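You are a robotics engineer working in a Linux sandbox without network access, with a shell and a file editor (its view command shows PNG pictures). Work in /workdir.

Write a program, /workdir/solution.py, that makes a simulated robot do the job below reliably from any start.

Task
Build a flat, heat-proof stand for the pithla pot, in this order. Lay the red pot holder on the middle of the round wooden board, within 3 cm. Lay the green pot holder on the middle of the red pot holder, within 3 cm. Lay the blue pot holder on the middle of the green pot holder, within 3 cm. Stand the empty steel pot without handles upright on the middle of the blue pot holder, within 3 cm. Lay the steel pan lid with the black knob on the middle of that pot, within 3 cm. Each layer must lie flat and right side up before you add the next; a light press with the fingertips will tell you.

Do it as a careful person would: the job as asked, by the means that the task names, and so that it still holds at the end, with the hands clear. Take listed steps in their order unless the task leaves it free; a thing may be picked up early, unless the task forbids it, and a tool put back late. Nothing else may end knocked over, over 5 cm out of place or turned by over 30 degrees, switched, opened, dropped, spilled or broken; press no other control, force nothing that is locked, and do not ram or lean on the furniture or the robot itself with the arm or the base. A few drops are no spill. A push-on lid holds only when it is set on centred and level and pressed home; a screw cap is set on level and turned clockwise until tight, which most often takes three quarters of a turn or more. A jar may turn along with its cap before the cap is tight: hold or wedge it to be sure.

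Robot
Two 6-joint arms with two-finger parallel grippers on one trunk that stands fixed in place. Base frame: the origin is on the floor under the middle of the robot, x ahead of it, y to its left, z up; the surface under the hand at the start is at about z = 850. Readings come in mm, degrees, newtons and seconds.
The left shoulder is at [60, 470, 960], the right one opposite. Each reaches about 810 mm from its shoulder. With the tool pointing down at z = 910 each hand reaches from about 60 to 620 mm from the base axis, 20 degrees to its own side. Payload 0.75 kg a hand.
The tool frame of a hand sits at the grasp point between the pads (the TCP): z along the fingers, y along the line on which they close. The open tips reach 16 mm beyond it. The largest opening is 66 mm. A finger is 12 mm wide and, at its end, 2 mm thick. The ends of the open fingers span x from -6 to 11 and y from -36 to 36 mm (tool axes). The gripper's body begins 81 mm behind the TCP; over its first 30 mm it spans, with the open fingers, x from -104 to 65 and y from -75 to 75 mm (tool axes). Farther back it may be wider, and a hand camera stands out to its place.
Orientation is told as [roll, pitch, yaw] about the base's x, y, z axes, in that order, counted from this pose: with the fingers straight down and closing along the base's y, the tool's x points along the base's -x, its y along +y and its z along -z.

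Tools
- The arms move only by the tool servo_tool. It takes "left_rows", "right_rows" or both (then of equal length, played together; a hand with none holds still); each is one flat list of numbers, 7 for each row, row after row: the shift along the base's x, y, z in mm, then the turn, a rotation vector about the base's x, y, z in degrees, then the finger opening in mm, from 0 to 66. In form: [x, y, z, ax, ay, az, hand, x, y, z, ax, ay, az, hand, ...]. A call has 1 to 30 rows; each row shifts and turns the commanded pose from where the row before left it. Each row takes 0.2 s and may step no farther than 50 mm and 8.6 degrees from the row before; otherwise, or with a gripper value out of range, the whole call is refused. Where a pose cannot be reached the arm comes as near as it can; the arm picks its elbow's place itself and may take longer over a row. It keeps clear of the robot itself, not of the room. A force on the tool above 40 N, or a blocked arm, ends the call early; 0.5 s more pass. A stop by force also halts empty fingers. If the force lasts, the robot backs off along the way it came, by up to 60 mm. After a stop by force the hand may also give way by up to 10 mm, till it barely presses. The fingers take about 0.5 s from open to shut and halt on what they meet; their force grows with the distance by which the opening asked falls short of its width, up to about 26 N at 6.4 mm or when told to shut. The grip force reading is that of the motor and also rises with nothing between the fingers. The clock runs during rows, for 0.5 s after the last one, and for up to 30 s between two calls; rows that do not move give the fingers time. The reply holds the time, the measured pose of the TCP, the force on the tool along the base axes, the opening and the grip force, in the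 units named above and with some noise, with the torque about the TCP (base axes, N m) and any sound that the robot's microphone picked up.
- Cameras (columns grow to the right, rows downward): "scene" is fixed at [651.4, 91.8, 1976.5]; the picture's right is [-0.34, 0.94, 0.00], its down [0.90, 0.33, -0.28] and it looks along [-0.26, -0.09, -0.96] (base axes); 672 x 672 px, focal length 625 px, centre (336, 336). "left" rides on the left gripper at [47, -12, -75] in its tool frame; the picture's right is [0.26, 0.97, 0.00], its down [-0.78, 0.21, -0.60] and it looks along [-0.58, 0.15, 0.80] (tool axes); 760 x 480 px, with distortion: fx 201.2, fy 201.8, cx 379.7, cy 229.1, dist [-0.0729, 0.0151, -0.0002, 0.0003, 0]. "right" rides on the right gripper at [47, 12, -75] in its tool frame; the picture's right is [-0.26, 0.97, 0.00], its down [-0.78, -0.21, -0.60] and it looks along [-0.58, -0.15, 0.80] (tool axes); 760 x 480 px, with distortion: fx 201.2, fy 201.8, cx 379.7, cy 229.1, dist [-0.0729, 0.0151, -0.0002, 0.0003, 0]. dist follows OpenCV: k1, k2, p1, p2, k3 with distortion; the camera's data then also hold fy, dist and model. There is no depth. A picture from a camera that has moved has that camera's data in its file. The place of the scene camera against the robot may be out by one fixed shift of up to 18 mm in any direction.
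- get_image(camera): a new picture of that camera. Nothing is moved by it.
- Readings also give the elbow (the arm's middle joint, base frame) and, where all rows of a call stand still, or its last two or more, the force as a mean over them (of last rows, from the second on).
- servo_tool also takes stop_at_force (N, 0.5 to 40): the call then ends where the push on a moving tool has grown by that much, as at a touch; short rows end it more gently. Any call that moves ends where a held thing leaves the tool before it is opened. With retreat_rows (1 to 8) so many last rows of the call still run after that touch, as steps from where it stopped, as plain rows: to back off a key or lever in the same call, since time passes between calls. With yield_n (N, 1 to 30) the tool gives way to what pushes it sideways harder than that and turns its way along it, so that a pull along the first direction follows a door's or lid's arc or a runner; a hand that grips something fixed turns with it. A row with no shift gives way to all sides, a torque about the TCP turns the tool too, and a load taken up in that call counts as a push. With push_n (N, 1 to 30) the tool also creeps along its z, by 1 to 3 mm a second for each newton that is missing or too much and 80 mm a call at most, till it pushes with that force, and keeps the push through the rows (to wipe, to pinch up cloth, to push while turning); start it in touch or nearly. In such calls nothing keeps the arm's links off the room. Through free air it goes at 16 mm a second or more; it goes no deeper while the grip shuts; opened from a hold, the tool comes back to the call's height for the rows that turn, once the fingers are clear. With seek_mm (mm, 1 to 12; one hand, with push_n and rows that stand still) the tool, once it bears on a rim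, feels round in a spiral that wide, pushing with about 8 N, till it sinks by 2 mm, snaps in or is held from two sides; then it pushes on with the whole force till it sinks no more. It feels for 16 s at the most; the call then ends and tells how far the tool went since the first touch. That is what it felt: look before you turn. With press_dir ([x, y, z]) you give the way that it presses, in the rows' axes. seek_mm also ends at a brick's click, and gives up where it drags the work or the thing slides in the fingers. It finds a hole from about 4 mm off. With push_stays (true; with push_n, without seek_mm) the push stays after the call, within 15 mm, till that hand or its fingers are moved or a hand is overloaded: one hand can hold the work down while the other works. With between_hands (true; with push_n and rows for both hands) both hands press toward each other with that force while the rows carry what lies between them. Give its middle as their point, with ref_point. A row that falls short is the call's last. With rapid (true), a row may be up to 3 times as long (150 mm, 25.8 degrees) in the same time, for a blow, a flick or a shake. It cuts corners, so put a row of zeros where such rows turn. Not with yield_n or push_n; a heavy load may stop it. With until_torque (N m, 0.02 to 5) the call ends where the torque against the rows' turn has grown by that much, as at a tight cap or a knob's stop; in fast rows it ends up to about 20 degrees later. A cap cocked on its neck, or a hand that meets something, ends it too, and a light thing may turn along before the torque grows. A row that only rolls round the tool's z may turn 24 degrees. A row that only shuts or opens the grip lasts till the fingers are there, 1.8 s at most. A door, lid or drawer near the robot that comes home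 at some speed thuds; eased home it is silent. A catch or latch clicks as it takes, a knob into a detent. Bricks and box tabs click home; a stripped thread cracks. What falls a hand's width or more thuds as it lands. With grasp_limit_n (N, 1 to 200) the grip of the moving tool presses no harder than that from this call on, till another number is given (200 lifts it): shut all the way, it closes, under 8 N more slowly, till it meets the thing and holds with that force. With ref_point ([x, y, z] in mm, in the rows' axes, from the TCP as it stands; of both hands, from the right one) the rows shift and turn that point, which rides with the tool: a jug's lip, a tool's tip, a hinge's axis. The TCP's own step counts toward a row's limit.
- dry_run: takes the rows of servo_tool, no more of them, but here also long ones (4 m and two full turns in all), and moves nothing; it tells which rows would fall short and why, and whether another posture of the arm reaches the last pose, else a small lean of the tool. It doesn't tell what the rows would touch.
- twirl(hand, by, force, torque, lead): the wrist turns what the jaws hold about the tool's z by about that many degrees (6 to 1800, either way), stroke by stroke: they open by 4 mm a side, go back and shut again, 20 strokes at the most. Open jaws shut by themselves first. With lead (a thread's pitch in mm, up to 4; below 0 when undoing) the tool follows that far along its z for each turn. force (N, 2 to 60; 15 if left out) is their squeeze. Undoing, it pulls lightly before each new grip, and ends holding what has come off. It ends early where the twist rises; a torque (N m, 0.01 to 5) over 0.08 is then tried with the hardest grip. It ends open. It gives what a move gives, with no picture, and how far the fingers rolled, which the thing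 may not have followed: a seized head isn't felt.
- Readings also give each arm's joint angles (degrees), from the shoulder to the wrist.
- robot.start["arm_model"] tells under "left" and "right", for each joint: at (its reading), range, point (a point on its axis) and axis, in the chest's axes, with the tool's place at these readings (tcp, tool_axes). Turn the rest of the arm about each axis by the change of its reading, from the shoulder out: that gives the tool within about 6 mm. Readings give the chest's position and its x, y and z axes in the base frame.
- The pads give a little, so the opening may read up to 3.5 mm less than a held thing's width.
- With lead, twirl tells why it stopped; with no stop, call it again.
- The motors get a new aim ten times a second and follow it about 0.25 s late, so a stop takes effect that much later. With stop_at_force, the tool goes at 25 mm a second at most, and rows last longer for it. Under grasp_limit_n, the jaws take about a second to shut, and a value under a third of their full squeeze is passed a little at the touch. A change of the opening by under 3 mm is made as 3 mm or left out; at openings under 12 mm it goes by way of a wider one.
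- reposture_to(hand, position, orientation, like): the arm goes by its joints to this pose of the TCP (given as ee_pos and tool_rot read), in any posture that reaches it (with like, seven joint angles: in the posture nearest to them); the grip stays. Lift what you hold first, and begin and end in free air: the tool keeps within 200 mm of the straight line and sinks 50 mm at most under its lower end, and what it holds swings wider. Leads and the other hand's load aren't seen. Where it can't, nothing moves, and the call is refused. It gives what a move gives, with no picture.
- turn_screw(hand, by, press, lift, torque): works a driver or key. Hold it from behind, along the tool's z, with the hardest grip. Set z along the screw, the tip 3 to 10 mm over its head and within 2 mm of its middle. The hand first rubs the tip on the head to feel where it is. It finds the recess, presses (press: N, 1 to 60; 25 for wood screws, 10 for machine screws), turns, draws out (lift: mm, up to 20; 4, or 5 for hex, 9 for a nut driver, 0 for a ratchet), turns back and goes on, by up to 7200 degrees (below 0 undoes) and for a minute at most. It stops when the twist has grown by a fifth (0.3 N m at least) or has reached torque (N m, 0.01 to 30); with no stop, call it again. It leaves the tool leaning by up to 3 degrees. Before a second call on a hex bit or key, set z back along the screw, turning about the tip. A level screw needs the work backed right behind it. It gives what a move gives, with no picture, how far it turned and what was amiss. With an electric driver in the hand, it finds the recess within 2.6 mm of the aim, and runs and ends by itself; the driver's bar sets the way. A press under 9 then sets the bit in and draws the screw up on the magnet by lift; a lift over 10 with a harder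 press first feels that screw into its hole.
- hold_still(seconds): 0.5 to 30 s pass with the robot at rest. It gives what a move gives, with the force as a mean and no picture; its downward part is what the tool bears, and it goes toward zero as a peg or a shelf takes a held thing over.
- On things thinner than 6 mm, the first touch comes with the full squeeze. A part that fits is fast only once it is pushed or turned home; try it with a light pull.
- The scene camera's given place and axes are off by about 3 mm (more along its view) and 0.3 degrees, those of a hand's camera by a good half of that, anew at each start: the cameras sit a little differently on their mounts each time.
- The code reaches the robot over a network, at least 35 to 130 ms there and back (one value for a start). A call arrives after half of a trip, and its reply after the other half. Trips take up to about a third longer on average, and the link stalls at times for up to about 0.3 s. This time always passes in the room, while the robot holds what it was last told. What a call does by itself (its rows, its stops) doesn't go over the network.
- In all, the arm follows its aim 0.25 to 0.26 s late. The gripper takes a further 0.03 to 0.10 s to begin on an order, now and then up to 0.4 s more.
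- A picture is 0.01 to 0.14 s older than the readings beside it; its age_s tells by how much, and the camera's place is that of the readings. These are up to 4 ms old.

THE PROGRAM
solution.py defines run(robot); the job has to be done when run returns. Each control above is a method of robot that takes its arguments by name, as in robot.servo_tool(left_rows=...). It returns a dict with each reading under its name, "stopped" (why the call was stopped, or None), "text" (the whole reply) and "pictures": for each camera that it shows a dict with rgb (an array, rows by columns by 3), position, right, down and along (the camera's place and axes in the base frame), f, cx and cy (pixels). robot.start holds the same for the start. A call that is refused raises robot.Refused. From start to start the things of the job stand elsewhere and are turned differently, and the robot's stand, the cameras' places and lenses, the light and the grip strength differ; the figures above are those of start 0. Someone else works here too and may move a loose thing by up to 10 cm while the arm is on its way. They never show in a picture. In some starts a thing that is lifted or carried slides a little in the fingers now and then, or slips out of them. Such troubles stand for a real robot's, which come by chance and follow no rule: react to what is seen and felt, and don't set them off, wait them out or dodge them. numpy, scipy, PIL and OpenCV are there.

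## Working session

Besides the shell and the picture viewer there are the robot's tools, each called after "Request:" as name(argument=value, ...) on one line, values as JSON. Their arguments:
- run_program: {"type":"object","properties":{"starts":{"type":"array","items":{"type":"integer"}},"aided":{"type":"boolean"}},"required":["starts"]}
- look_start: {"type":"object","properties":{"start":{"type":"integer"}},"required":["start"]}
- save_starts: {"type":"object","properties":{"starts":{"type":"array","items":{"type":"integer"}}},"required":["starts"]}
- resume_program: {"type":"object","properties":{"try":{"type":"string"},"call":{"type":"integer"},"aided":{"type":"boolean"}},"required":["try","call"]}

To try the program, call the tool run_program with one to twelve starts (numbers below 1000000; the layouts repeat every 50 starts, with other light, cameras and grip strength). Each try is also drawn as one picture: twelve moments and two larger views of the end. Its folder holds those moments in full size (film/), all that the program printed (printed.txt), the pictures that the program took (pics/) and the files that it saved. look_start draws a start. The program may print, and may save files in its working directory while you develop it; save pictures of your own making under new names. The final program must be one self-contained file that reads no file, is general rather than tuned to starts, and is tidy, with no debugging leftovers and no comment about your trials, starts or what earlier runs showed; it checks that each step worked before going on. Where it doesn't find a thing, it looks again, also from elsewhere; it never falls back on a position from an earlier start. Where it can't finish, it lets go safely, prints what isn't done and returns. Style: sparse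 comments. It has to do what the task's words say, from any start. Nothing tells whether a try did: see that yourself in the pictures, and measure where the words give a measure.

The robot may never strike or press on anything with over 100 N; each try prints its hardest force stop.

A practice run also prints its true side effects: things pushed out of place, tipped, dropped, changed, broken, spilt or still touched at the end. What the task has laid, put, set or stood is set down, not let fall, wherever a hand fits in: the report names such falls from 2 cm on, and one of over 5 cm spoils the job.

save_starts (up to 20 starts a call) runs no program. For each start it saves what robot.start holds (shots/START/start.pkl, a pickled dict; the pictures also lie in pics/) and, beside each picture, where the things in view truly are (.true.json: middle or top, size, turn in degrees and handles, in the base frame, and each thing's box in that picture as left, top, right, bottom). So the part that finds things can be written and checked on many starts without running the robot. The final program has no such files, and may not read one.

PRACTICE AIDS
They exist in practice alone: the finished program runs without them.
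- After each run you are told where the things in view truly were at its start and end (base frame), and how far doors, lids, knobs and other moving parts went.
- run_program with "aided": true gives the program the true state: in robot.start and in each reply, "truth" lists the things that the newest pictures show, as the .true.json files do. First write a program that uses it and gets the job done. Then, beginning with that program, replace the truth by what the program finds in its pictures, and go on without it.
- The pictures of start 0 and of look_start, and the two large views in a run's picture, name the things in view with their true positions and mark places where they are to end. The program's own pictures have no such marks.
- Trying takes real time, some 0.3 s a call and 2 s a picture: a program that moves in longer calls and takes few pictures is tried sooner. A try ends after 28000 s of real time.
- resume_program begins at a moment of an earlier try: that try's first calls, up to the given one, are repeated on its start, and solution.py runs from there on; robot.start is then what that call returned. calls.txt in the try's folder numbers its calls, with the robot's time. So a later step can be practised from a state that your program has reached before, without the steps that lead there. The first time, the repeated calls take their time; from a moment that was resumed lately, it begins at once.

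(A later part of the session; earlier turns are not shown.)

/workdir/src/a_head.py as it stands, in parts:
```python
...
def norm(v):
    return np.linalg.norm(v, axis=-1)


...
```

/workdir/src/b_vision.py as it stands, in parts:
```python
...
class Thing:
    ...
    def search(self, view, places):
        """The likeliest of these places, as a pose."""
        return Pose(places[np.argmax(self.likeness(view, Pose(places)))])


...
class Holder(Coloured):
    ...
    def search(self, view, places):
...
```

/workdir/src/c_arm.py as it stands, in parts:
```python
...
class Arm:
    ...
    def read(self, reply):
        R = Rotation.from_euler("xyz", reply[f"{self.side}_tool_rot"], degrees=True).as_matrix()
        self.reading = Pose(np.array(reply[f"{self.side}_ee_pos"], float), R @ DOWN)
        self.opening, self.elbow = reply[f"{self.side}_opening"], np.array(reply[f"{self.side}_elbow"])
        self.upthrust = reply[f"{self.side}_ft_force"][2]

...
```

View /tmp/m.png

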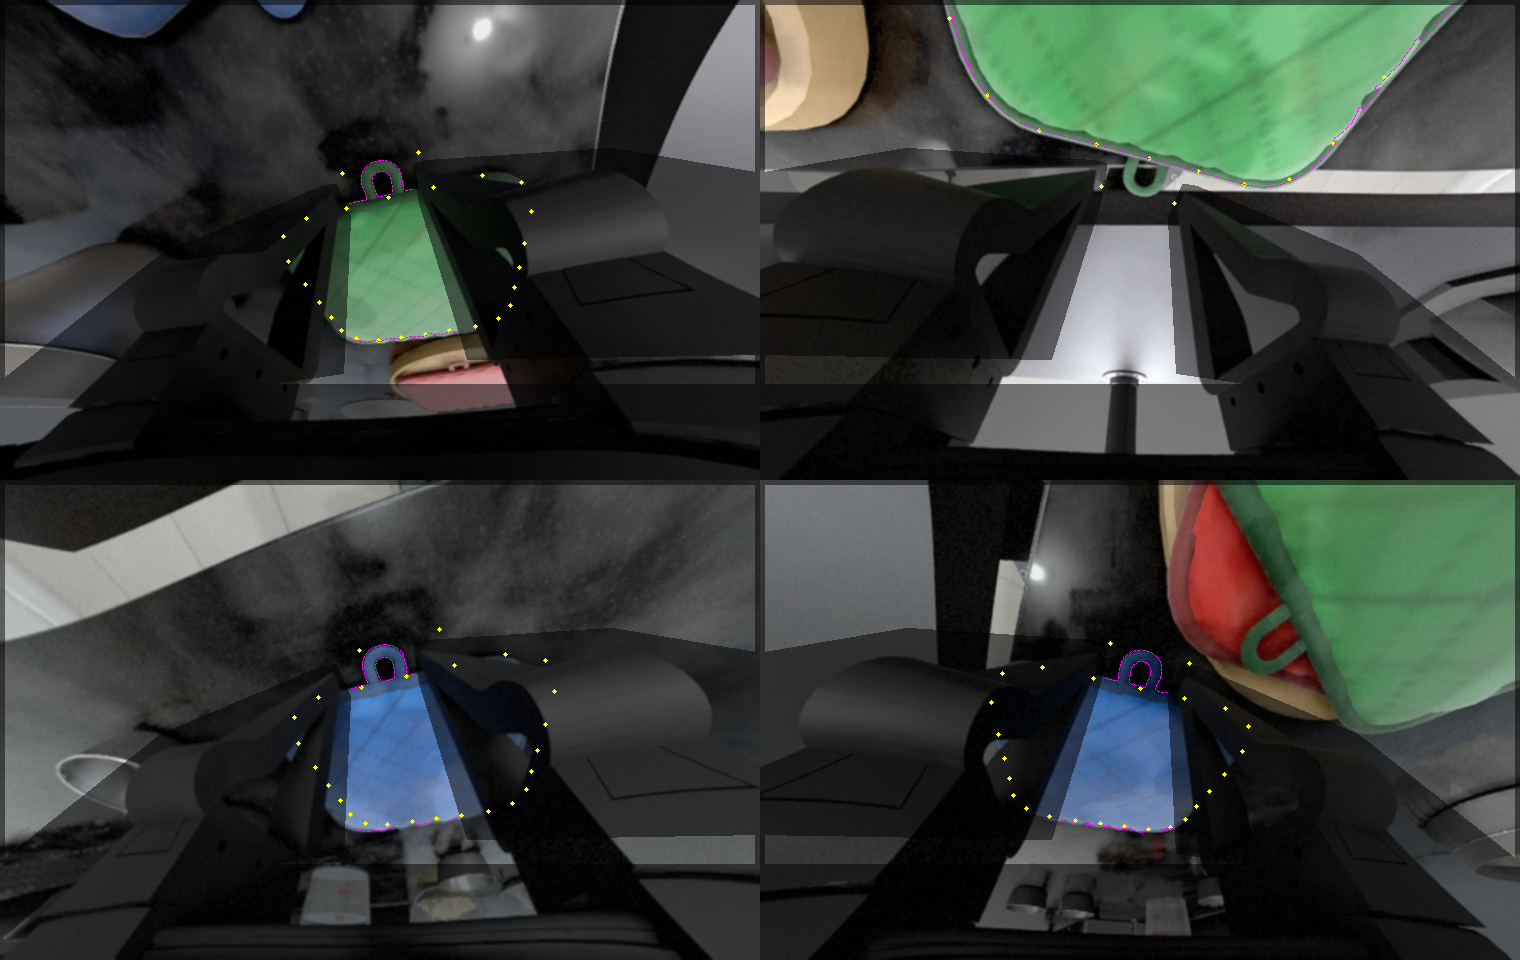

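```bash
cd /workdir && grep -h "=> survey" runs/014_start11/log.txt | cut -c1-210 | sed -n '2,7p'; awk '/choose green left/{c++} /PRESS green/{exit} c>=1' runs/014_start11/log.txt | awk '/^CARRY/{c++} c>=1' | cut -c1-180 | grep -v "^MEAS"; grep "PIC.*scene" runs/014_start11/log.txt | sed -n '4,9p'
```

```text
  => survey rou[371.4 174.5 861. ]0 red[344.9 447.8 856. ]-19 gre[340.1 -68.2 856. ]0 blu[ 340.3 -273.7  856. ]178 ste[ 564.5 -133.5  938. ]-1 pan[628.5 379.4 851. ]2 off [272.4 514.2 205.6 269.1 516.9]
  => survey rou[371.4 174.5 861. ]0 red[367.7 178.2 878. ]1 gre[340.1 -68.2 856. ]0 blu[ 340.3 -273.7  856. ]178 ste[ 564.5 -133.5  938. ]0 pan[628.4 379.3 851. ]2 off [  4.2 248.  205.6 269.1 516.7]
  => survey rou[371.4 174.5 861. ]0 red[367.4 178.4 878. ]1 gre[340.1 -68.2 856. ]0 blu[ 340.3 -273.8  856. ]178 ste[ 564.4 -133.5  938. ]-0 pan[628.5 379.4 851. ]-3 off [  4.3 248.2 205.7 269.1 516.8]
  => survey rou[371.4 174.5 861. ]0 red[367.4 178.5 878. ]1 gre[343.1 -60.4 856. ]165 blu[ 340.3 -273.8  856. ]178 ste[ 564.5 -133.5  938. ]-0 pan[628.6 379.4 851. ]-4 off [  4.4 240.1 214.7 269.1 516.8]
  => survey rou[371.4 174.5 861. ]0 red[367.4 178.5 878. ]1 gre[380.8 181.8 888.5]178 blu[ 340.3 -273.8  856. ]178 ste[ 564.5 -133.5  938. ]-0 pan[628.4 379.4 851. ]2 off [  4.4   4.1 457.4 269.2 516.8]
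  => survey rou[371.4 174.5 861. ]0 red[367.4 178.5 878. ]1 gre[380.3 182.2 888.5]178 blu[ 340.3 -273.8  856. ]178 ste[ 564.5 -133.4  938. ]2 pan[628.4 379.4 851. ]3 off [  4.4   4.3 457.8 269.2 516.8]
CARRY
  [149] l p [264.5 141.8 963.7] lead [0.3 1.  5.9] [-2.5 -1.9  0. ] op 17.0 f [  8.3 -14.2   2. ] [433.8  72.1 126.7] 
  [150] l p [264.7 176.1 948.3] lead [1.8 0.7 4.9] [-2.5 -1.9 -0. ] op 17.0 f [  9.1 -13.8   0.7] [406.1  69.5 126.7] 
  [151] PIC 26 left truth [364.0, 178.0, 939.0] yaw 90.0 tilt 0 z [932.0, 946.0]
  => measure_hold hold [108.6  -0.7   8.2] lean [ 0.2  0.4 -0. ] pose [377.4 178.7 940. ] op 17.0
ALIGN
  [152] l p [266.1 177.6 933.5] lead [ 1.5 -0.9 -4.4] [-1.6 -1.   0. ] op 17.0 f [ 3.7 -4.4  5. ] [393.9  64.8 126.6] 
  [153] l p [265.3 177.8 925.8] lead [ 2.1 -2.8 -6.1] [-1.6 -0.9  0. ] op 17.0 f [-0.7  2.8  3. ] [393.8  64.8 126.7] 
  [154] PIC 27 scene truth [365.0, 178.0, 917.0] yaw 89.0 tilt 1 z [909.0, 924.0]
  => align bias [3.1 4.9 0.1]
SET_DOWN
  [155] l p [267.6 172.9 913.8] lead [ 1.4 -2.3 -5.8] [-1.5 -0.7  0. ] op 17.0 f [-0.1  2.3  4.7] [393.5  62.8 126.6] 
  [156] l p [268.5 171.9 912.1] lead [ 0.2 -1.1 -6.2] [-1.3 -0.7  0. ] op 17.0 f [ 1.2 -1.   4.6] [393.6  62.3 126.7] 
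  [157] l p [268.1 172.4 910.5] lead [-0.1 -0.9 -6.8] [-1.2 -0.6  0. ] op 17.0 f [ 3.3 -3.   5.3] [391.9  61.8 126.7] 
  [158] l p [266.9 172.3 908.6] lead [ 0.5 -0.3 -7. ] [-1.3 -0.6  0.1] op 17.0 f [ 2.8 -1.8  5.9] [390.9  61.6 126.6] 
  [159] l p [266.1 173.4 906.7] lead [ 1.3 -0.9 -7.2] [-1.3 -0.7  0.1] op 17.0 f [ 2.7 -3.7  5.5] [389.1  61.2 126.7] 
  [160] l p [266.3 173.4 904.5] lead [ 1.6 -0.9 -7.1] [-1.3 -0.7  0.1] op 17.0 f [ 2.9 -2.8  6.5] [388.4  60.8 126.7] 
  [161] l p [266.2 173.2 902.6] lead [ 2.  -0.7 -7.3] [-1.2 -0.6  0.1] op 17.0 f [ 1.8 -3.5  6.5] [387.3  60.3 126.7] 
  [162] l p [266.4 173.3 900.3] lead [ 2.2 -0.7 -7.1] [-1.2 -0.6  0. ] op 17.0 f [ 1.6 -2.6  6.3] [386.5  59.9 126.6] 
  [163] l p [267.2 173.3 898.3] lead [ 1.7 -0.7 -7.2] [-1.2 -0.6  0.1] op 17.0 f [ 1.5 -3.7  6.4] [386.2  59.5 126.8] 
  [164] l p [267.6 172.7 897. ] lead [ 1.1 -0.1 -8.1] [-1.1 -0.5  0. ] op 17.0 f [ 0.  -2.6  7.1] [386.   59.2 126.7] 
  [165] l p [267.8 172.7 895.7] lead [ 0.6  0.3 -8.9] [-1.  -0.4  0. ] op 17.0 f [ 1.5 -4.2 11.8] [385.2  58.8 126.7] 
  [166] l p [268.  172.6 895.3] lead [  0.    0.7 -10.6] [-0.9 -0.4  0. ] op 17.0 f [ 3.2 -5.  19.3] [384.9  58.6 126.8] 
  [167] l p [267.8 172.6 895.4] lead [ 0.2  0.7 -5.4] [-0.9 -0.4  0. ] op 17.0 f [ 1.3 -1.1  5. ] [384.9  58.6 126.8] 
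LET_GO
  [168] l p [267.8 172.1 895.6] lead [ 0.2  1.2 -5.6] [-0.8 -0.3  0.1] op 44.2 f [ 3.1 -4.1  1.1] [384.9  58.5 126.8] 
  [169] l p [263.8 176.1 956.1] lead [ 3.  -3.2  9.5] [-2.6 -2.   0.1] op 44.2 f [ -0.6   1.4 -10.7] [415.1  73.2 126.8] 
SURVEY
  [170] l p [ 116.5  244.1 1068.4] lead [0.4 1.  1.5] [-0.9 -1.4  0. ] op 44.2 f [ 1.9 -3.7 -6.1] [389.1  93.    1.5] 
  [171] PIC 28 scene truth [378.0, 179.0, 878.0] yaw -91.0 tilt 0 z [872.0, 884.0]
  => survey rou[371.4 174.5 861. ]0 red[367.4 178.5 878. ]1 gre[380.8 181.8 888.5]178 blu[ 340.3 -273.8  856. ]178 ste[ 564.5 -133.5  938. ]-0 pan[628.4 379.4 851. ]2 off [  4.4   
  [45] PIC 9 scene truth [380.0, 165.0, 911.0] yaw -90.0 tilt 0 z [904.0, 918.0]
  [59] PIC 10 scene truth [378.0, 174.0, 878.0] yaw -90.0 tilt 0 z [872.0, 884.0]
  [78] PIC 11 scene truth [378.0, 174.0, 878.0] yaw -89.0 tilt 0 z [872.0, 884.0]
  [99] PIC 16 scene truth [350.0, -69.0, 887.0] yaw -90.0 tilt 1 z [878.0, 895.0]
  [106] PIC 18 scene truth [319.0, -53.0, 891.0] yaw 75.0 tilt 2 z [880.0, 901.0]
  [108] PIC 19 scene truth [328.0, -57.0, 890.0] yaw 75.0 tilt 2 z [879.0, 901.0]
```

```bash
cd /workdir && cat > dev/st3.py <<'E'
import re,sys,glob,numpy as np
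def arr(s): return np.array([float(x) for x in s.split()])
# where a set-down's error comes from: believed miss at touch, drag by the hand after touch, final error
for f in sorted(sum((glob.glob(f'/workdir/runs/{r}_start*/log.txt') for r in sys.argv[1:]),[])):
    L=open(f).read().split('\n');o=f[14:-8]+' '
    for i,l in enumerate(L):
        if '=> choose' in l and 'stack' in l:
            w=l.split();goal=arr(re.search(r'\[(.*?)\]',l).group(1));ps=[];state=0;tr=None;fin=None
            for m in L[i+1:]:
                if 'TROUBLE' in m: break
                t=re.search(r'scene truth \[(.*?)\]',m)
                p=re.search(r' p \[(.*?)\]',m)
                if m.startswith('SET_DOWN'): state=1;hov=tr;hp=lastp
                if m.startswith('LET_GO'): state=2
                if p: lastp=arr(p.group(1))
                if p and state==1: ps.append(lastp)
                if t: tr=np.array(eval(t.group(1)))
                if '=> survey' in m:
                    fin=arr(re.search(w[2][:3]+r'\[(.*?)\]',m).group(1));break
            if fin is None: continue
            o+=f"| {w[2][:3]} err {np.linalg.norm((fin-goal)[:2]):.0f} unexpl {np.linalg.norm((tr-hov-(ps[-1]-hp))[:2]):.0f} wander {np.linalg.norm((ps[-1]-ps[len(ps)//2])[:2]):.0f} "
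    print(o)
E
python3 dev/st3.py 013 014
```

```text
013_start13 | red err 2 unexpl 0 wander 3 | gre err 6 unexpl 15 wander 1 | blu err 7 unexpl 8 wander 2 | ste err 4 unexpl 2 wander 3 | pan err 6 unexpl 2 wander 4 
013_start16 | red err 4 unexpl 4 wander 2 | gre err 9 unexpl 8 wander 0 | blu err 4 unexpl 4 wander 0 | ste err 5 unexpl 4 wander 4 | pan err 1 unexpl 1 wander 2 
013_start4 | red err 3 unexpl 1 wander 2 | gre err 2 unexpl 2 wander 0 | blu err 4 unexpl 15 wander 1 | ste err 5 unexpl 2 wander 4 | pan err 1 unexpl 3 wander 2 
013_start9 | red err 2 unexpl 0 wander 0 | gre err 3 unexpl 1 wander 1 | blu err 7 unexpl 7 wander 0 | ste err 10 unexpl 4 wander 5 | pan err 4 unexpl 3 wander 4 
014_start0 | red err 1 unexpl 1 wander 0 | gre err 3 unexpl 1 wander 2 | blu err 1 unexpl 1 wander 3 | ste err 7 unexpl 3 wander 6 | pan err 9 unexpl 5 wander 4 
014_start1 | red err 2 unexpl 2 wander 1 | gre err 4 unexpl 2 wander 1 | blu err 9 unexpl 6 wander 1 | ste err 2 unexpl 2 wander 3 | pan err 5 unexpl 2 wander 2 
014_start10 | red err 1 unexpl 1 wander 0 | gre err 4 unexpl 2 wander 3 | blu err 4 unexpl 4 wander 2 | ste err 0 unexpl 2 wander 2 | pan err 1 unexpl 1 wander 2 
014_start11 | red err 4 unexpl 1 wander 0 | gre err 4 unexpl 12 wander 2 | blu err 9 unexpl 9 wander 3 | ste err 5 unexpl 1 wander 4 | pan err 1 unexpl 1 wander 3 
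014_start12 | red err 0 unexpl 1 wander 2 | gre err 6 unexpl 12 wander 2 | blu err 6 unexpl 5 wander 1 | ste err 8 unexpl 1 wander 5 | pan err 4 unexpl 0 wander 4 
014_start14 | red err 0 unexpl 1 wander 1 | gre err 2 unexpl 2 wander 1 | blu err 5 unexpl 3 wander 2 | ste err 4 unexpl 3 wander 2 | pan err 6 unexpl 59 wander 2 
014_start2 | red err 0 unexpl 1 wander 1 | gre err 4 unexpl 13 wander 1 | blu err 1 unexpl 1 wander 3 | ste err 1 unexpl 1 wander 4 | pan err 6 unexpl 1 wander 5 
014_start3 | red err 7 unexpl 3 wander 0 | gre err 7 unexpl 15 wander 1 | blu err 1 unexpl 1 wander 2 | ste err 3 unexpl 2 wander 2 | pan err 3 unexpl 0 wander 2 
014_start5 | red err 3 unexpl 1 wander 0 | gre err 1 unexpl 1 wander 4 | blu err 5 unexpl 3 wander 1 | ste err 8 unexpl 2 wander 5 | pan err 3 unexpl 1 wander 2 
014_start6 | red err 1 unexpl 1 wander 0 | gre err 2 unexpl 3 wander 0 | blu err 2 unexpl 17 wander 2 | ste err 4 unexpl 3 wander 2 | pan err 3 unexpl 0 wander 2 
014_start7 | red err 5 unexpl 2 wander 0 | gre err 6 unexpl 7 wander 0 | blu err 3 unexpl 9 wander 2 | ste err 10 unexpl 3 wander 8 | pan err 1 unexpl 1 wander 1 
014_start8 | red err 2 unexpl 1 wander 1 
```

```bash
cd /workdir && awk '/choose blue  left/{c++} /PRESS blue/{exit} c>=1' runs/014_start11/log.txt | awk '/^CARRY/{c++} c>=1' | cut -c1-200 | grep -v "^MEAS"; ls runs/014_start11/pics/*scene.png | sed -n '14,24p' | tr '\n' ' '
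```

```text
CARRY
  [257] l p [264.  148.5 978.9] lead [-0.7  0.9  3.7] [-2.8 -1.7  0.1] op 17.0 f [  9.1 -15.4   1.8] [428.4  71.6 125.9] 
  [258] l p [263.4 182.7 962.7] lead [ 1.7 -0.4  1.7] [-2.5 -1.9  0. ] op 17.0 f [  9.  -13.5   0.9] [399.3  68.8 126.1] 
  [259] PIC 43 left truth [364.0, 185.0, 952.0] yaw 90.0 tilt 0 z [946.0, 959.0]
  => measure_hold hold [108.8   0.2  11.2] lean [-0.1  0.5  0. ] pose [377.3 185.1 953.4] op 17.0
ALIGN
  [260] l p [266.8 181.6 945.4] lead [ 1.4 -1.6 -8.4] [-1.1 -1.  -0.3] op 17.0 f [ 2.4 -1.7  5.7] [387.4  63.4 126. ] 
  [261] l p [265.8 181.3 933.9] lead [ 2.  -2.5 -7. ] [-1.1 -1.1 -0.3] op 17.0 f [-0.9  1.3  4. ] [387.1  63.2 126.1] 
  [262] PIC 44 scene truth [367.0, 182.0, 925.0] yaw 89.0 tilt 1 z [917.0, 932.0]
  => align bias [3.6 5.4 0.1]
SET_DOWN
  [263] l p [267.  177.  923.1] lead [ 2.8 -3.  -4.8] [-1.3 -1.2 -0. ] op 17.0 f [-2.5  4.7  1.7] [387.2  61.8 126.1] 
  [264] l p [267.6 176.4 921.5] lead [ 2.6 -2.6 -5.3] [-1.2 -1.1  0. ] op 17.0 f [-2.8  3.3  3.3] [386.8  61.3 126.1] 
  [265] l p [268.5 175.2 920.5] lead [ 1.8 -1.4 -6.3] [-1. -1.  0.] op 17.0 f [-0.7 -0.1  4.8] [387.   61.  126.1] 
  [266] l p [269.1 174.2 919.1] lead [ 0.9  0.3 -7. ] [-0.8 -0.9  0. ] op 17.0 f [ 2.4 -2.2  6.1] [386.8  60.5 126.1] 
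  [267] l p [268.8 175.  917. ] lead [ 0.5  0.6 -7. ] [-0.8 -0.9 -0.1] op 17.0 f [ 1.4 -3.6  6.6] [385.2  60.  126.1] 
  [268] l p [268.1 176.  914.9] lead [ 0.7  0.4 -6.9] [-0.9 -0.9 -0.1] op 17.0 f [ 2.9 -3.   6.3] [383.5  59.7 126. ] 
  [269] l p [267.5 176.8 912.5] lead [ 1.2 -0.2 -6.6] [-0.9 -0.9 -0.1] op 17.0 f [ 0.8 -3.2  6.3] [381.6  59.2 126. ] 
  [270] l p [267.8 176.6 910.5] lead [ 1.  -0.1 -6.7] [-0.9 -0.9 -0.1] op 17.0 f [ 1.  -2.2  6.3] [381.1  58.8 126. ] 
  [271] l p [268.2 176.5 908.7] lead [ 0.6 -0.1 -6.9] [-0.8 -0.8 -0.1] op 17.0 f [ 1.3 -5.4  9.5] [380.3  58.3 126. ] 
  [272] l p [268.3 176.6 907.5] lead [ 0.3 -0.2 -7.8] [-0.7 -0.7 -0.1] op 17.0 f [ 2.5 -4.9 10.1] [379.3  57.9 126.1] 
  [273] l p [268.4 176.6 906.5] lead [-0.1 -0.2 -8.9] [-0.6 -0.5  0. ] op 17.0 f [ 1.1 -3.8  9.6] [378.3  57.5 126.1] 
  [274] l p [268.3 176.5 905.1] lead [-0.3 -0.1 -9.5] [-0.5 -0.4  0. ] op 17.0 f [ 1.2 -2.8 11.1] [377.3  57.1 126. ] 
  [275] l p [268.4 176.4 903.8] lead [ -0.6  -0.  -10.3] [-0.4 -0.4  0. ] op 17.0 f [ 1.  -1.2 12.5] [376.7  56.7 126.1] 
  [276] l p [268.3 176.1 903.1] lead [ -0.8   0.3 -11.6] [-0.4 -0.3  0. ] op 17.0 f [ 0.3 -1.3 13.4] [376.4  56.5 125.9] 
  [277] l p [267.8 175.6 899.8] lead [ -0.3   0.8 -10.4] [-0.4 -0.4  0.1] op 17.6 f [ 2.1 -1.  10.9] [375.5  56.  126. ] 
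  [278] l p [267.9 175.6 899.3] lead [ -0.4   1.3 -12. ] [-0.3 -0.3  0. ] op 17.0 f [ 2.2 -3.7 14.5] [374.9  55.7 125.9] 
  [279] l p [267.8 175.6 898.8] lead [ -0.3   1.3 -13.5] [-0.2 -0.2  0. ] op 17.0 f [ 1.4 -2.3 15.6] [374.2  55.5 125.9] 
  [280] l p [267.8 175.1 897.9] lead [ -0.3   1.8 -14.7] [-0.  -0.2 -0.1] op 17.3 f [-0.4 -0.2 21.5] [373.7  55.1 125.9] 
  [281] l p [265.6 177.5 896.5] lead [ 1.9 -0.6 -4. ] [-0.8 -0.8  0. ] op 17.0 f [-2.   1.8  0.3] [373.5  55.9 125.9] 
LET_GO
  [282] l p [265.5 177.8 897.2] lead [ 2.  -0.9 -4.7] [-1.  -0.9  0.2] op 43.8 f [-2.3  1.9  2.8] [374.2  56.3 126.1] 
  [283] l p [261.  183.1 956.8] lead [ 2.5 -3.8 10.4] [-2.7 -2.   0.1] op 44.2 f [ 0.   1.6 -9.8] [404.2  71.1 126.1] 
SURVEY
  [284] l p [ 116.7  244.2 1068.4] lead [-0.3  0.4  1.5] [-0.6 -1.3  0.2] op 44.2 f [ 1.8 -2.9 -5.4] [386.8  92.1   1.6] 
  [285] PIC 45 scene truth [359.0, 174.0, 899.0] yaw 86.0 tilt 0 z [892.0, 906.0]
  => survey rou[371.4 174.5 861. ]0 red[367.4 178.5 878. ]1 gre[380.4 182.2 888.5]178 blu[372.2 178.2 899. ]176 ste[ 564.5 -133.5  938. ]-1 pan[628.4 379.4 851. ]1 off [  4.4   4.3   9.  369.5 516.8]
runs/014_start11/pics/195_scene.png runs/014_start11/pics/214_scene.png runs/014_start11/pics/235_scene.png runs/014_start11/pics/240_scene.png runs/014_start11/pics/255_scene.png runs/014_start11/pics/284_scene.png runs/014_start11/pics/290_scene.png runs/014_start11/pics/314_scene.png runs/014_start11/pics/332_scene.png runs/014_start11/pics/344_scene.png runs/014_start11/pics/349_scene.png 
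```

```bash
cd /workdir && cat > dev/st4.py <<'E'
import re,sys,glob,numpy as np
def arr(s): return np.array([float(x) for x in s.split()])
# true minus believed height and lean of the load at the end of the carry
res={}
for f in sorted(sum((glob.glob(f'/workdir/runs/{r}_start*/log.txt') for r in sys.argv[1:]),[])):
    L=open(f).read().split('\n')
    for i,l in enumerate(L):
        if '=> choose' in l: w=l.split();name=w[2][:3];side='left' in l
        if l.startswith('ALIGN'):
            t=re.search(r'truth \[(.*?)\].*tilt (\d+)',L[i-2]);b=re.search(r'pose \[(.*?)\]',L[i-1])
            if not t or not b: continue
            off={'ste':44,'pan':-19}.get(name,0)
            res.setdefault((name if off else 'hol',side),[]).append((round(eval(t.group(1))[2]+off-arr(b.group(1))[2]),int(t.group(2))))
for k,v in res.items(): print(k,'z',sorted(x[0] for x in v),'tilt',sorted(x[1] for x in v))
E
python3 dev/st4.py 013 014
```

```text
('hol', True) z [-2, -2, -1, -1, -1, -1, -1, -1, -1, 0, 0, 0, 0, 0, 0, 0, 0, 1, 1, 1, 1, 2, 2, 2, 2, 2, 2, 3, 4] tilt [0, 0, 0, 0, 0, 0, 0, 0, 0, 1, 1, 1, 1, 1, 1, 1, 1, 1, 1, 1, 1, 1, 2, 2, 2, 2, 2, 2, 3]
('hol', False) z [-5, -2, -2, -1, -1, -1, 0, 0, 1, 1, 1, 1, 1, 1, 2, 2, 2, 2, 2, 2, 2, 2, 3, 3, 3, 4, 6, 6, 6, 7] tilt [0, 1, 1, 1, 1, 1, 1, 1, 1, 1, 1, 2, 2, 2, 2, 2, 2, 2, 3, 3, 3, 3, 3, 4, 4, 4, 4, 5, 5, 7]
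('ste', False) z [-4, -3, -2, -2, -2, -1, -1, -1, 0, 0, 0, 0, 2, 2] tilt [0, 1, 1, 1, 1, 1, 1, 1, 3, 3, 3, 3, 7, 10]
('pan', True) z [-3, -3, -2, -2, -2, -1, -1, -1, 0, 0, 0, 1, 2, 2, 2, 3] tilt [1, 1, 1, 1, 1, 1, 1, 1, 2, 2, 2, 2, 2, 2, 2, 6]
('ste', True) z [-2, 0, 2, 2, 6] tilt [0, 1, 1, 1, 1]
```

```bash
cd /workdir && ls && cat build.sh && wc -l src/*.py && cat src/a_head.py src/b_vision.py
```

```text
__pycache__
build.sh
dev
pics
runs
shots
show.py
solution.py
src
start0
z.py
#!/bin/sh
cat src/*.py > solution.py
[ "$1" = dev ] && cat dev/tail.py >> solution.py
python3 -m py_compile solution.py && wc -l solution.py
  113 src/a_head.py
  349 src/b_vision.py
  136 src/c_arm.py
  119 src/d_plan.py
  337 src/e_job.py
 1054 total
"""Stack three pot holders, a pot and its lid on the round board.

The scene camera finds the things, a hand's camera guides each grip. A pot holder is pinched by
its loop, the pot by its rim, the lid by its knob. What one grip cannot bring to the stack is set
down on free counter on the way and taken anew. Units: mm, degrees, newtons.
"""
from contextlib import suppress
from dataclasses import dataclass, field

import cv2
import numpy as np
from scipy import ndimage
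from scipy.spatial.transform import Rotation

X, Y, Z = np.eye(3)
COUNTER = 850.0

HOLDER_HALF, HOLDER_CORNER, HOLDER_THICK = 91.0, 34.0, 10.5
LOOP_HALF, LOOP_END, LOOP_CORD = 11.2, 113.5, 2.45
BOARD_RADIUS, BOARD_THICK = 115.0, 22.0
POT_RADIUS, POT_MOUTH, POT_FLARE, POT_HEIGHT = 79.0, 68.8, 3.6, 88.0
LID_RADIUS, LID_HEIGHT = 121.0, 39.0

DOWN = np.diag([-1.0, 1.0, -1.0])
UPPER_ARM, FOREARM, HAND, LONGEST = 306.0, 300.0, 200.0, 596.0
TIP, PAD_MIDDLE, WIDE = 16.0, 2.5, 66.0
CLEARANCE, TALLEST = 35.0, 150.0


def turn(vector):
    return Rotation.from_rotvec(vector, degrees=True).as_matrix()


def turn_of(matrix):
    return Rotation.from_matrix(matrix).as_rotvec(degrees=True)


def yawed(angle):
    return turn(np.multiply.outer(angle, Z))


def norm(v):
    return np.linalg.norm(v, axis=-1)


def heading(v):
    return np.degrees(np.arctan2(v[..., 1], v[..., 0]))


def circle(radius, z=0.0, count=48):
    a = np.arange(count) * 2 * np.pi / count
    return np.stack([radius * np.cos(a), radius * np.sin(a), np.full(count, z)], axis=1)


def grid(*axes):
    return np.stack(np.meshgrid(*axes, indexing="ij"), axis=-1)


@dataclass
class Pose:
    """A place and its axes; either may be an array of many."""
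    p: np.ndarray
    R: np.ndarray = field(default_factory=lambda: np.eye(3))

    def __matmul__(self, other):
        return Pose(self.p + (self.R @ other.p[..., None])[..., 0], self.R @ other.R)

    def __getitem__(self, index):
        return Pose(self.p[index], self.R[index])

    def inverse(self):
        return Pose(-self.p @ self.R, self.R.T)

    def points(self, local):
        return self.p[..., None, :] + local @ np.swapaxes(self.R, -1, -2)

    def shifted(self, by):
        return Pose(self.p + by, self.R)

    def backed(self, by):
        return self.shifted(-by * self.R[..., 2])

    @property
    def yaw(self):
        return float(heading(self.R[:, 0]))

    @property
    def lean(self):
        """The rotation vector that takes the vertical to this pose's z."""
        axis = np.cross(Z, self.R[:, 2])
        return axis / max(norm(axis), 1e-9) * np.degrees(np.arccos(np.clip(self.R[2, 2], -1, 1)))

    def levelled(self):
        return Pose(self.p, turn(-self.lean) @ self.R)


def stacked(poses):
    return Pose(np.array([pose.p for pose in poses]), np.array([pose.R for pose in poses]))


def spun(places, step):
    """Each of these places, level and turned to every step degrees."""
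    return stacked([Pose(place, R) for place in places for R in yawed(np.arange(0, 360, step))])


def limited(v, length):
    return v * min(1.0, length / max(norm(v), 1e-9))


class Trouble(Exception):
    """A step went wrong; the job goes on from a new look."""


# ---------------------------------------------------------------- seeing

class View:
    """One picture and the camera that took it."""

    def __init__(self, picture, frame=Pose(np.zeros(3))):
        self.rgb = cv2.GaussianBlur(np.asarray(picture["rgb"], np.float32), (0, 0), 0.8)
        self.grey = self.rgb.min(axis=2)
        self.eye = frame.p + frame.R @ picture["position"]
        self.axes = np.array([frame.R @ picture[k] for k in ("right", "down", "along")])
        self.focal = np.array([picture["f"], picture.get("fy", picture["f"])])
        self.centre = np.array([picture["cx"], picture["cy"]])
        self.dist = np.array(picture.get("dist", np.zeros(5)), float)
        self.clear = np.zeros(self.grey.shape, np.uint8)
        self.clear[3:-3, 3:-3] = 1

    def hide(self, points):
        cv2.fillConvexPoly(self.clear, cv2.convexHull(self.pixels(points.reshape(-1, 3)).astype(np.int32)), 0)

    def hide_fingers(self, tool, opening):
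        finger = np.array([(-8, -2, 17), (12, -2, 17), (-8, 4, 17), (12, 4, 17), (29, 2, -42),
                           (29, 26, -42), (-28, 0, -50), (-28, 26, -50), (24, 36, -68)])
        for side in (1, -1):
            self.hide(tool.points((finger + Y * opening / 2) * [1, side, 1]))
        self.clear = cv2.erode(self.clear, np.ones((5, 5)))
        self.clear[int(0.8 * len(self.clear)):] = 0

    def pixels(self, points):
        seen = (points - self.eye) @ self.axes.T
        flat = seen[..., :2] / np.maximum(seen[..., 2:], 1.0)
        r2 = np.minimum(flat[..., :1] ** 2 + flat[..., 1:] ** 2, 9.0)
        gain = 1 + r2 * (self.dist[0] + r2 * (self.dist[1] + r2 * self.dist[4]))
        return np.clip(self.centre + self.focal * flat * gain, -5000, 5000)

    def rays(self, pixels):
        flat = ((pixels - self.centre) / self.focal)[:, None]
        flat = cv2.undistortPointsIter(flat, np.eye(3), self.dist, None, None, (3, 40, 1e-6))[:, 0]
        rays = np.c_[flat, np.ones(len(flat))] @ self.axes
        return rays / norm(rays)[:, None]

    def sample(self, image, points, order=1):
        """The image's values at these points of the room; NaN where they are not in view."""
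        at = np.moveaxis(self.pixels(points), -1, 0)[::-1]
        image = np.where(self.clear > 0, image, np.nan)
        return ndimage.map_coordinates(image, at, order=order, cval=np.nan)

    def at_height(self, pose, z):
        """The pose slid along its line of sight to the height z."""
        return Pose(self.eye + (pose.p - self.eye) * (z - self.eye[2]) / (pose.p[..., 2:] - self.eye[2]), pose.R)


FROM_ABOVE = np.array([35, 35, 12, 0.3, 0.3, 30])
FROM_HAND = np.array([30, 30, 15, 6, 6, 15])
FROM_CLOSE = np.array([8, 8, 1.5, 0.6, 0.6, 3])


def fit(view, misses, pixels, pose, slack, scales, bleed=0.0):
    """Move a pose till the rays through the outline's pixels graze the thing.

    slack: how far it may be expected to shift and turn. scales: the tolerance of each round, in
    pixels. bleed: by about how many pixels blur widens the outline.
    Returns the pose and where the rays that agree with it cross the thing's own plane.
    """
    rays = view.rays(pixels)

    def moved(x):
        return Pose(pose.p + x[:3], turn(x[3:6]) @ pose.R)

    def residuals(x):
        trial = moved(x)
        eye, along = (view.eye - trial.p) @ trial.R, rays @ trial.R
        dip = np.minimum(along[:, 2], -0.05)
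        slope = along[:, :2] / dip[:, None]
        hits = eye[:2] - slope * eye[2]
        return misses(hits, slope) * view.focal[0] * -dip / max(eye[2], 10.0) - bleed - x[6], hits

    x, stiffness = np.zeros(7), 1 / np.square([*slack, 0.1 + 0.5 * bleed])
    for scale in np.repeat(scales, 5):
        r = residuals(x)[0]
        J = np.stack([residuals(x + d)[0] - r for d in 0.05 * np.eye(7)], axis=1) / 0.05
        w = 0.3 / scale ** 2 / (1 + (r / scale) ** 2) ** 2
        x -= np.linalg.solve(J.T @ (J * w[:, None]) + np.diag(stiffness), J.T @ (w * r) + stiffness * x)
    r, hits = residuals(x)
    return moved(x), hits[np.abs(r) < 1.5]


def coverage(hits):
    """The share of the way round on which an outline was seen."""
    return np.count_nonzero(np.bincount((heading(hits) % 360 // 10).astype(int)) > 1) / 36


def edge_miss(beyond, normal, slope, rounding=0.0, half_height=0.0):
    """How far rays pass outside an upright, rounded edge."""
    skew = (slope * normal).sum(axis=1)
    return (beyond + rounding - half_height * np.abs(skew)) / np.hypot(1, skew) - rounding


def outward(v):
    length = norm(v)
    return length, v / np.maximum(length, 1e-9)[:, None]


class Thing:
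    """pose: where it was last seen, z up. rise: from its foot to the pose's origin."""
    peek = 0.0

    def __init__(self, name):
        self.name, self.pose = name, None

    @property
    def top(self):
        return self.pose.p[2] - self.rise + self.height

    def middle(self, pose):
        return pose.p[:2]

    def distance(self, pose, points):
        """From the outline to these points, seen from above; below 0 inside."""
        return norm(points[..., :2] - pose.p[..., :2]) - self.radius

    @property
    def underside(self):
        rim = self.rim()
        return np.vstack([rim, 0.6 * rim[::3], np.zeros(3)]) - self.rise * Z

    def rim(self):
        return circle(self.radius, count=24)

    def hide_in(self, view, pose):
        rim = 1.04 * self.rim()[:24]
        view.hide(pose.points(np.vstack([rim, rim - self.rise * Z])))

    def press_spot(self, R):
        """Where the fingertips press on it, and how far apart."""
        return np.r_[self.pose.p[:2], self.top], 12.0

    def search(self, view, places):
        """The likeliest of these places, as a pose."""
        return Pose(places[np.argmax(self.likeness(view, Pose(places)))])


class Coloured(Thing):
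    stride = 3
    FACE = np.vstack([circle(r, count=n) for r, n in ((20, 6), (50, 14), (80, 22))])

    def likeness(self, view, poses):
        tint = view.sample(self.tint(view.rgb), poses.points(self.FACE), order=0)
        return np.clip(np.nan_to_num(tint), 0, self.full_tint).mean(axis=-1)

    def outline(self, view, guess):
        """The pixels that bound the patch of this colour."""
        tint, spots = self.tint(view.rgb), guess.points(self.FACE)
        face = view.sample(tint, spots)
        coloured = face > 0.4 * self.full_tint
        if coloured.sum() < 4:
            return np.empty((0, 2))
        level = self.edge_level * np.median(face[coloured])
        labels, _ = ndimage.label((tint > level) & (view.clear > 0))
        met = view.sample(labels, spots[coloured], order=0)
        patch = cv2.dilate(np.isin(labels, met[met > 0]).astype(np.uint8), np.ones((3, 3)))
        fine = cv2.resize(tint * patch, None, fx=3, fy=3) > level
        contours, _ = cv2.findContours(fine.astype(np.uint8), cv2.RETR_LIST, cv2.CHAIN_APPROX_NONE)
        pixels = (np.vstack(contours)[::4, 0] + 0.5) / 3 - 0.5
        column, row = np.round(pixels).astype(int).T
        return pixels[cv2.erode(view.clear, np.ones((5, 5)))[row, column] > 0]


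class Board(Coloured):
    radius, height, rise = BOARD_RADIUS, BOARD_THICK, BOARD_THICK / 2
    full_tint, edge_level, bleed = 15.0, 0.35, 0.5

    def tint(self, rgb):
        return rgb[..., :2].min(axis=2) - 1.15 * rgb[..., 2]

    def misses(self, hits, slope):
        length, normal = outward(hits)
        return edge_miss(length - self.radius, normal, slope, 2.0, self.rise - 2)

    def refine(self, view, guess, slack):
        pixels = self.outline(view, guess)
        if len(pixels) < 40:
            return None
        pose, hits = fit(view, self.misses, pixels, guess, slack, (8, 3, 1), self.bleed)
        return pose if coverage(hits) > 0.4 else None


class Holder(Coloured):
    """The origin is the middle of the square; x points to the loop."""
    radius, height, rise = 115.0, HOLDER_THICK, 6.0
    gape, width, peek = 44.0, (12.0, 24.0), 10.0
    full_tint, edge_level, bleed = 35.0, 0.2, 0.8
    CORD = np.array([(98, 9, 0), (103, 9, 0), (108, 6, 0), (111, 0, 0), (108, -6, 0), (103, -9, 0), (98, -9, 0)])

    def __init__(self, name, channel):
        super().__init__(name)
        self.channel = channel

    def middle(self, pose):
        """Half way between the square's middle and that of the whole with its loop."""
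        return pose.p[:2] + pose.R[:2, 0] * (LOOP_END - HOLDER_HALF) / 4

    def distance(self, pose, points):
        local = (points - pose.p) @ pose.R
        past = np.abs(local[..., :2]) - (HOLDER_HALF - HOLDER_CORNER)
        square = norm(np.maximum(past, 0)) + np.minimum(past.max(axis=-1), 0) - HOLDER_CORNER
        return np.minimum(square, norm(local[..., :2] - [LOOP_END - LOOP_HALF, 0]) - LOOP_HALF)

    def rim(self):
        side = np.array([(91, -57, 0), (91, -28, 0), (91, 0, 0), (91, 28, 0), (91, 57, 0), (81, 81, 0)])
        return np.vstack([*(side @ R for R in yawed(np.arange(4) * 90)), (LOOP_END, -22, 0), (LOOP_END, 22, 0)])

    def grips(self):
        """Across the loop, with the fingertips on the counter."""
        for lean, inner_edge in ((0, 96.5), (15, 95.5), (-15, 99.5), (30, 95.0), (-30, 103.0)):
            R = turn(Y * lean)
            tips = np.array([inner_edge + 8.5 * R[0, 0], 0, 8.5 * abs(R[2, 0]) - self.rise])
            for side, cost in ((0, 0.0), (180, 0.7)):
                tool = Pose(tips, R @ yawed(side) @ DOWN) @ Pose(-TIP * Z - PAD_MIDDLE * X)
                yield tool, cost + abs(lean) / 3

    def tint(self, rgb):
        return rgb[..., self.channel] - 1.15 * np.delete(rgb, self.channel, axis=2).max(axis=2)

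    def square_misses(self, hits, slope):
        past = np.abs(hits) - (HOLDER_HALF - HOLDER_CORNER)
        length, normal = outward(np.maximum(past, 0))
        beyond = length + np.minimum(past.max(axis=1), 0) - HOLDER_CORNER
        return edge_miss(beyond, normal * np.sign(hits), slope, 1.5)

    def misses(self, hits, slope):
        spine = np.clip(hits[:, :1], HOLDER_HALF - 10, LOOP_END - LOOP_HALF) * [1, 0]
        length, normal = outward(hits - spine)
        loop = edge_miss(np.abs(length - LOOP_HALF + LOOP_CORD) - LOOP_CORD, normal, slope, LOOP_CORD)
        return np.minimum(self.square_misses(hits, slope), loop)

    def search(self, view, places):
        guess = super().search(view, places)
        pixels = self.outline(view, guess)
        if len(pixels) < 40:
            return guess
        fits = [fit(view, self.square_misses, pixels, Pose(guess.p, yawed(a)), FROM_ABOVE, (8, 3, 1), self.bleed)
                for a in (0, 30, 60)]
        square = max(fits, key=lambda f: len(f[1]))[0]
        sides = square @ Pose(np.zeros(3), yawed(np.arange(4) * 90))
        return Pose(square.p, sides.R[np.argmax(self.loop_contrast(view, sides))])

    def loop_contrast(self, view, poses):
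        chroma = 1.5 * view.rgb[..., self.channel] - 0.5 * view.rgb.sum(axis=2)
        on, left, right = (view.sample(chroma, poses.points(self.CORD + Y * y)) for y in (0, 26, -26))
        return np.nan_to_num(on - np.fmax(left, right)).mean(axis=-1)

    def refine(self, view, guess, slack):
        pixels = self.outline(view, guess)
        if len(pixels) < 40:
            return None
        pose, hits = fit(view, self.misses, pixels, guess, slack, (20, 8, 3, 1), self.bleed)
        return pose if coverage(hits) > 0.3 and len(hits) > 0.4 * len(pixels) else None


class Steel(Thing):
    """A bright thing with circular edges: (radius, height, 1 where it is brighter inside, else -1)."""
    stride = 1

    def contrast(self, view, poses, bright, dark):
        bright, dark = (view.sample(view.grey, poses.points(p), order=0) for p in (bright, dark))
        return np.nan_to_num(np.clip((bright - dark) / (bright + dark + 20), -0.2, 0.2)).mean(axis=-1)

    def misses(self, hits, slope):
        misses = []
        for radius, z, _ in self.edges:
            length, normal = outward(hits + z * slope)
            misses.append(edge_miss(length - radius, normal, slope, 0.5))
        return np.choose(np.abs(misses).argmin(axis=0), misses)

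    def edge_pixels(self, view, pose, width):
        steps, found = np.arange(-width, width + 0.1, 0.5), []
        for radius, z, sign in self.edges:
            spokes = pose.points(circle(1, count=144) * (radius + steps)[:, None, None] + z * Z)
            profile = view.sample(view.grey, spokes)
            drop = np.nan_to_num(sign * (profile[:-4] - profile[4:]))
            best = spokes[2:-2][drop.argmax(axis=0), np.arange(144)]
            found.append(view.pixels(best[drop.max(axis=0) > 5]))
        return np.vstack(found)

    def likeliest(self, view, guess, slack):
        """Scatter poses round the guess, then ever closer round the best of them."""
        random, best = np.random.default_rng(0), np.zeros((1, 6))
        for spread in (0.6, 0.2, 0.07):
            x = random.choice(best, 8000) + spread * slack * random.normal(size=(8000, 6))
            poses = Pose(guess.p + x[:, :3], turn(x[:, 3:] * [1, 1, 0]) @ guess.R)
            order = np.argsort(-self.likeness(view, poses))
            best = x[order[:30]]
        return poses[order[0]]

    def refine(self, view, guess, slack):
        pose = self.likeliest(view, guess, slack)
        for width in (8, 5, 4):
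            pixels = self.edge_pixels(view, pose, width)
            if len(pixels) < 30:
                return None
            pose, hits = fit(view, self.misses, pixels, pose, slack, (width / 2, 1))
        good = coverage(hits) > 0.3 and self.likeness(view, pose) > self.least_likeness
        return pose if good else None


class Pot(Steel):
    """The origin is the middle of the rim."""
    radius, height, rise = POT_RADIUS, POT_HEIGHT, POT_HEIGHT
    edges, least_likeness = ((POT_RADIUS, 0, 1), (POT_MOUTH, -POT_FLARE, -1)), 0.1
    gape, width = 56.0, (2.5, 16.0)

    def grips(self):
        """Over the rim, leaning so that the outer finger bears on both flange and wall."""
        for lean, depth, cost in ((12, 33, 0.0), (20, 19, 2.0), (30, 12, 8.0)):
            tips = np.array([POT_RADIUS - 5.5 - depth * np.tan(np.radians(lean)), 0, -depth])
            for side in (90, -90):
                tool = Pose(tips, turn(Y * lean) @ yawed(side) @ DOWN) @ Pose(-TIP * Z - PAD_MIDDLE * X)
                for R in yawed(np.arange(0, 360, 15)):
                    yield Pose(np.zeros(3), R) @ tool, cost

    def press_spot(self, R):
        """One fingertip on either side of a chord, so that the push stays over the pot's bottom."""
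        return self.pose.p + 63 * limited(R[:, 0] * [99, 99, 0], 1.0), WIDE

    def likeness(self, view, poses):
        flange = circle((POT_RADIUS + POT_MOUTH) / 2, -POT_FLARE / 2, 30)
        beside = circle(POT_RADIUS + 5, 0, 30), circle(POT_MOUTH - 4, -POT_FLARE, 30)
        return sum(self.contrast(view, poses, flange, dark) for dark in beside)


class Lid(Steel):
    """The origin is the middle of the brim."""
    radius, height, rise = LID_RADIUS, LID_HEIGHT, 1.0
    edges, least_likeness = ((LID_RADIUS, 0, 1),), 0.06
    gape, width = WIDE, (22.0, 36.0)

    def grips(self):
        """Across the knob."""
        for lean, cost in ((20, 0.0), (5, 0.5), (35, 2.0)):
            tool = Pose(Z * (LID_HEIGHT - 6), turn(-Y * lean) @ DOWN) @ Pose(-9 * Z - PAD_MIDDLE * X)
            for R in yawed(np.arange(0, 360, 15)):
                yield Pose(np.zeros(3), R) @ tool, cost

    def likeness(self, view, poses):
        brim = self.contrast(view, poses, circle(LID_RADIUS - 6, 2, 30), circle(LID_RADIUS + 5, 0, 30))
        knob = self.contrast(view, poses, circle(34, 20, 8), circle(9, LID_HEIGHT - 3, 8))
        return brim + 0.4 * knob
```

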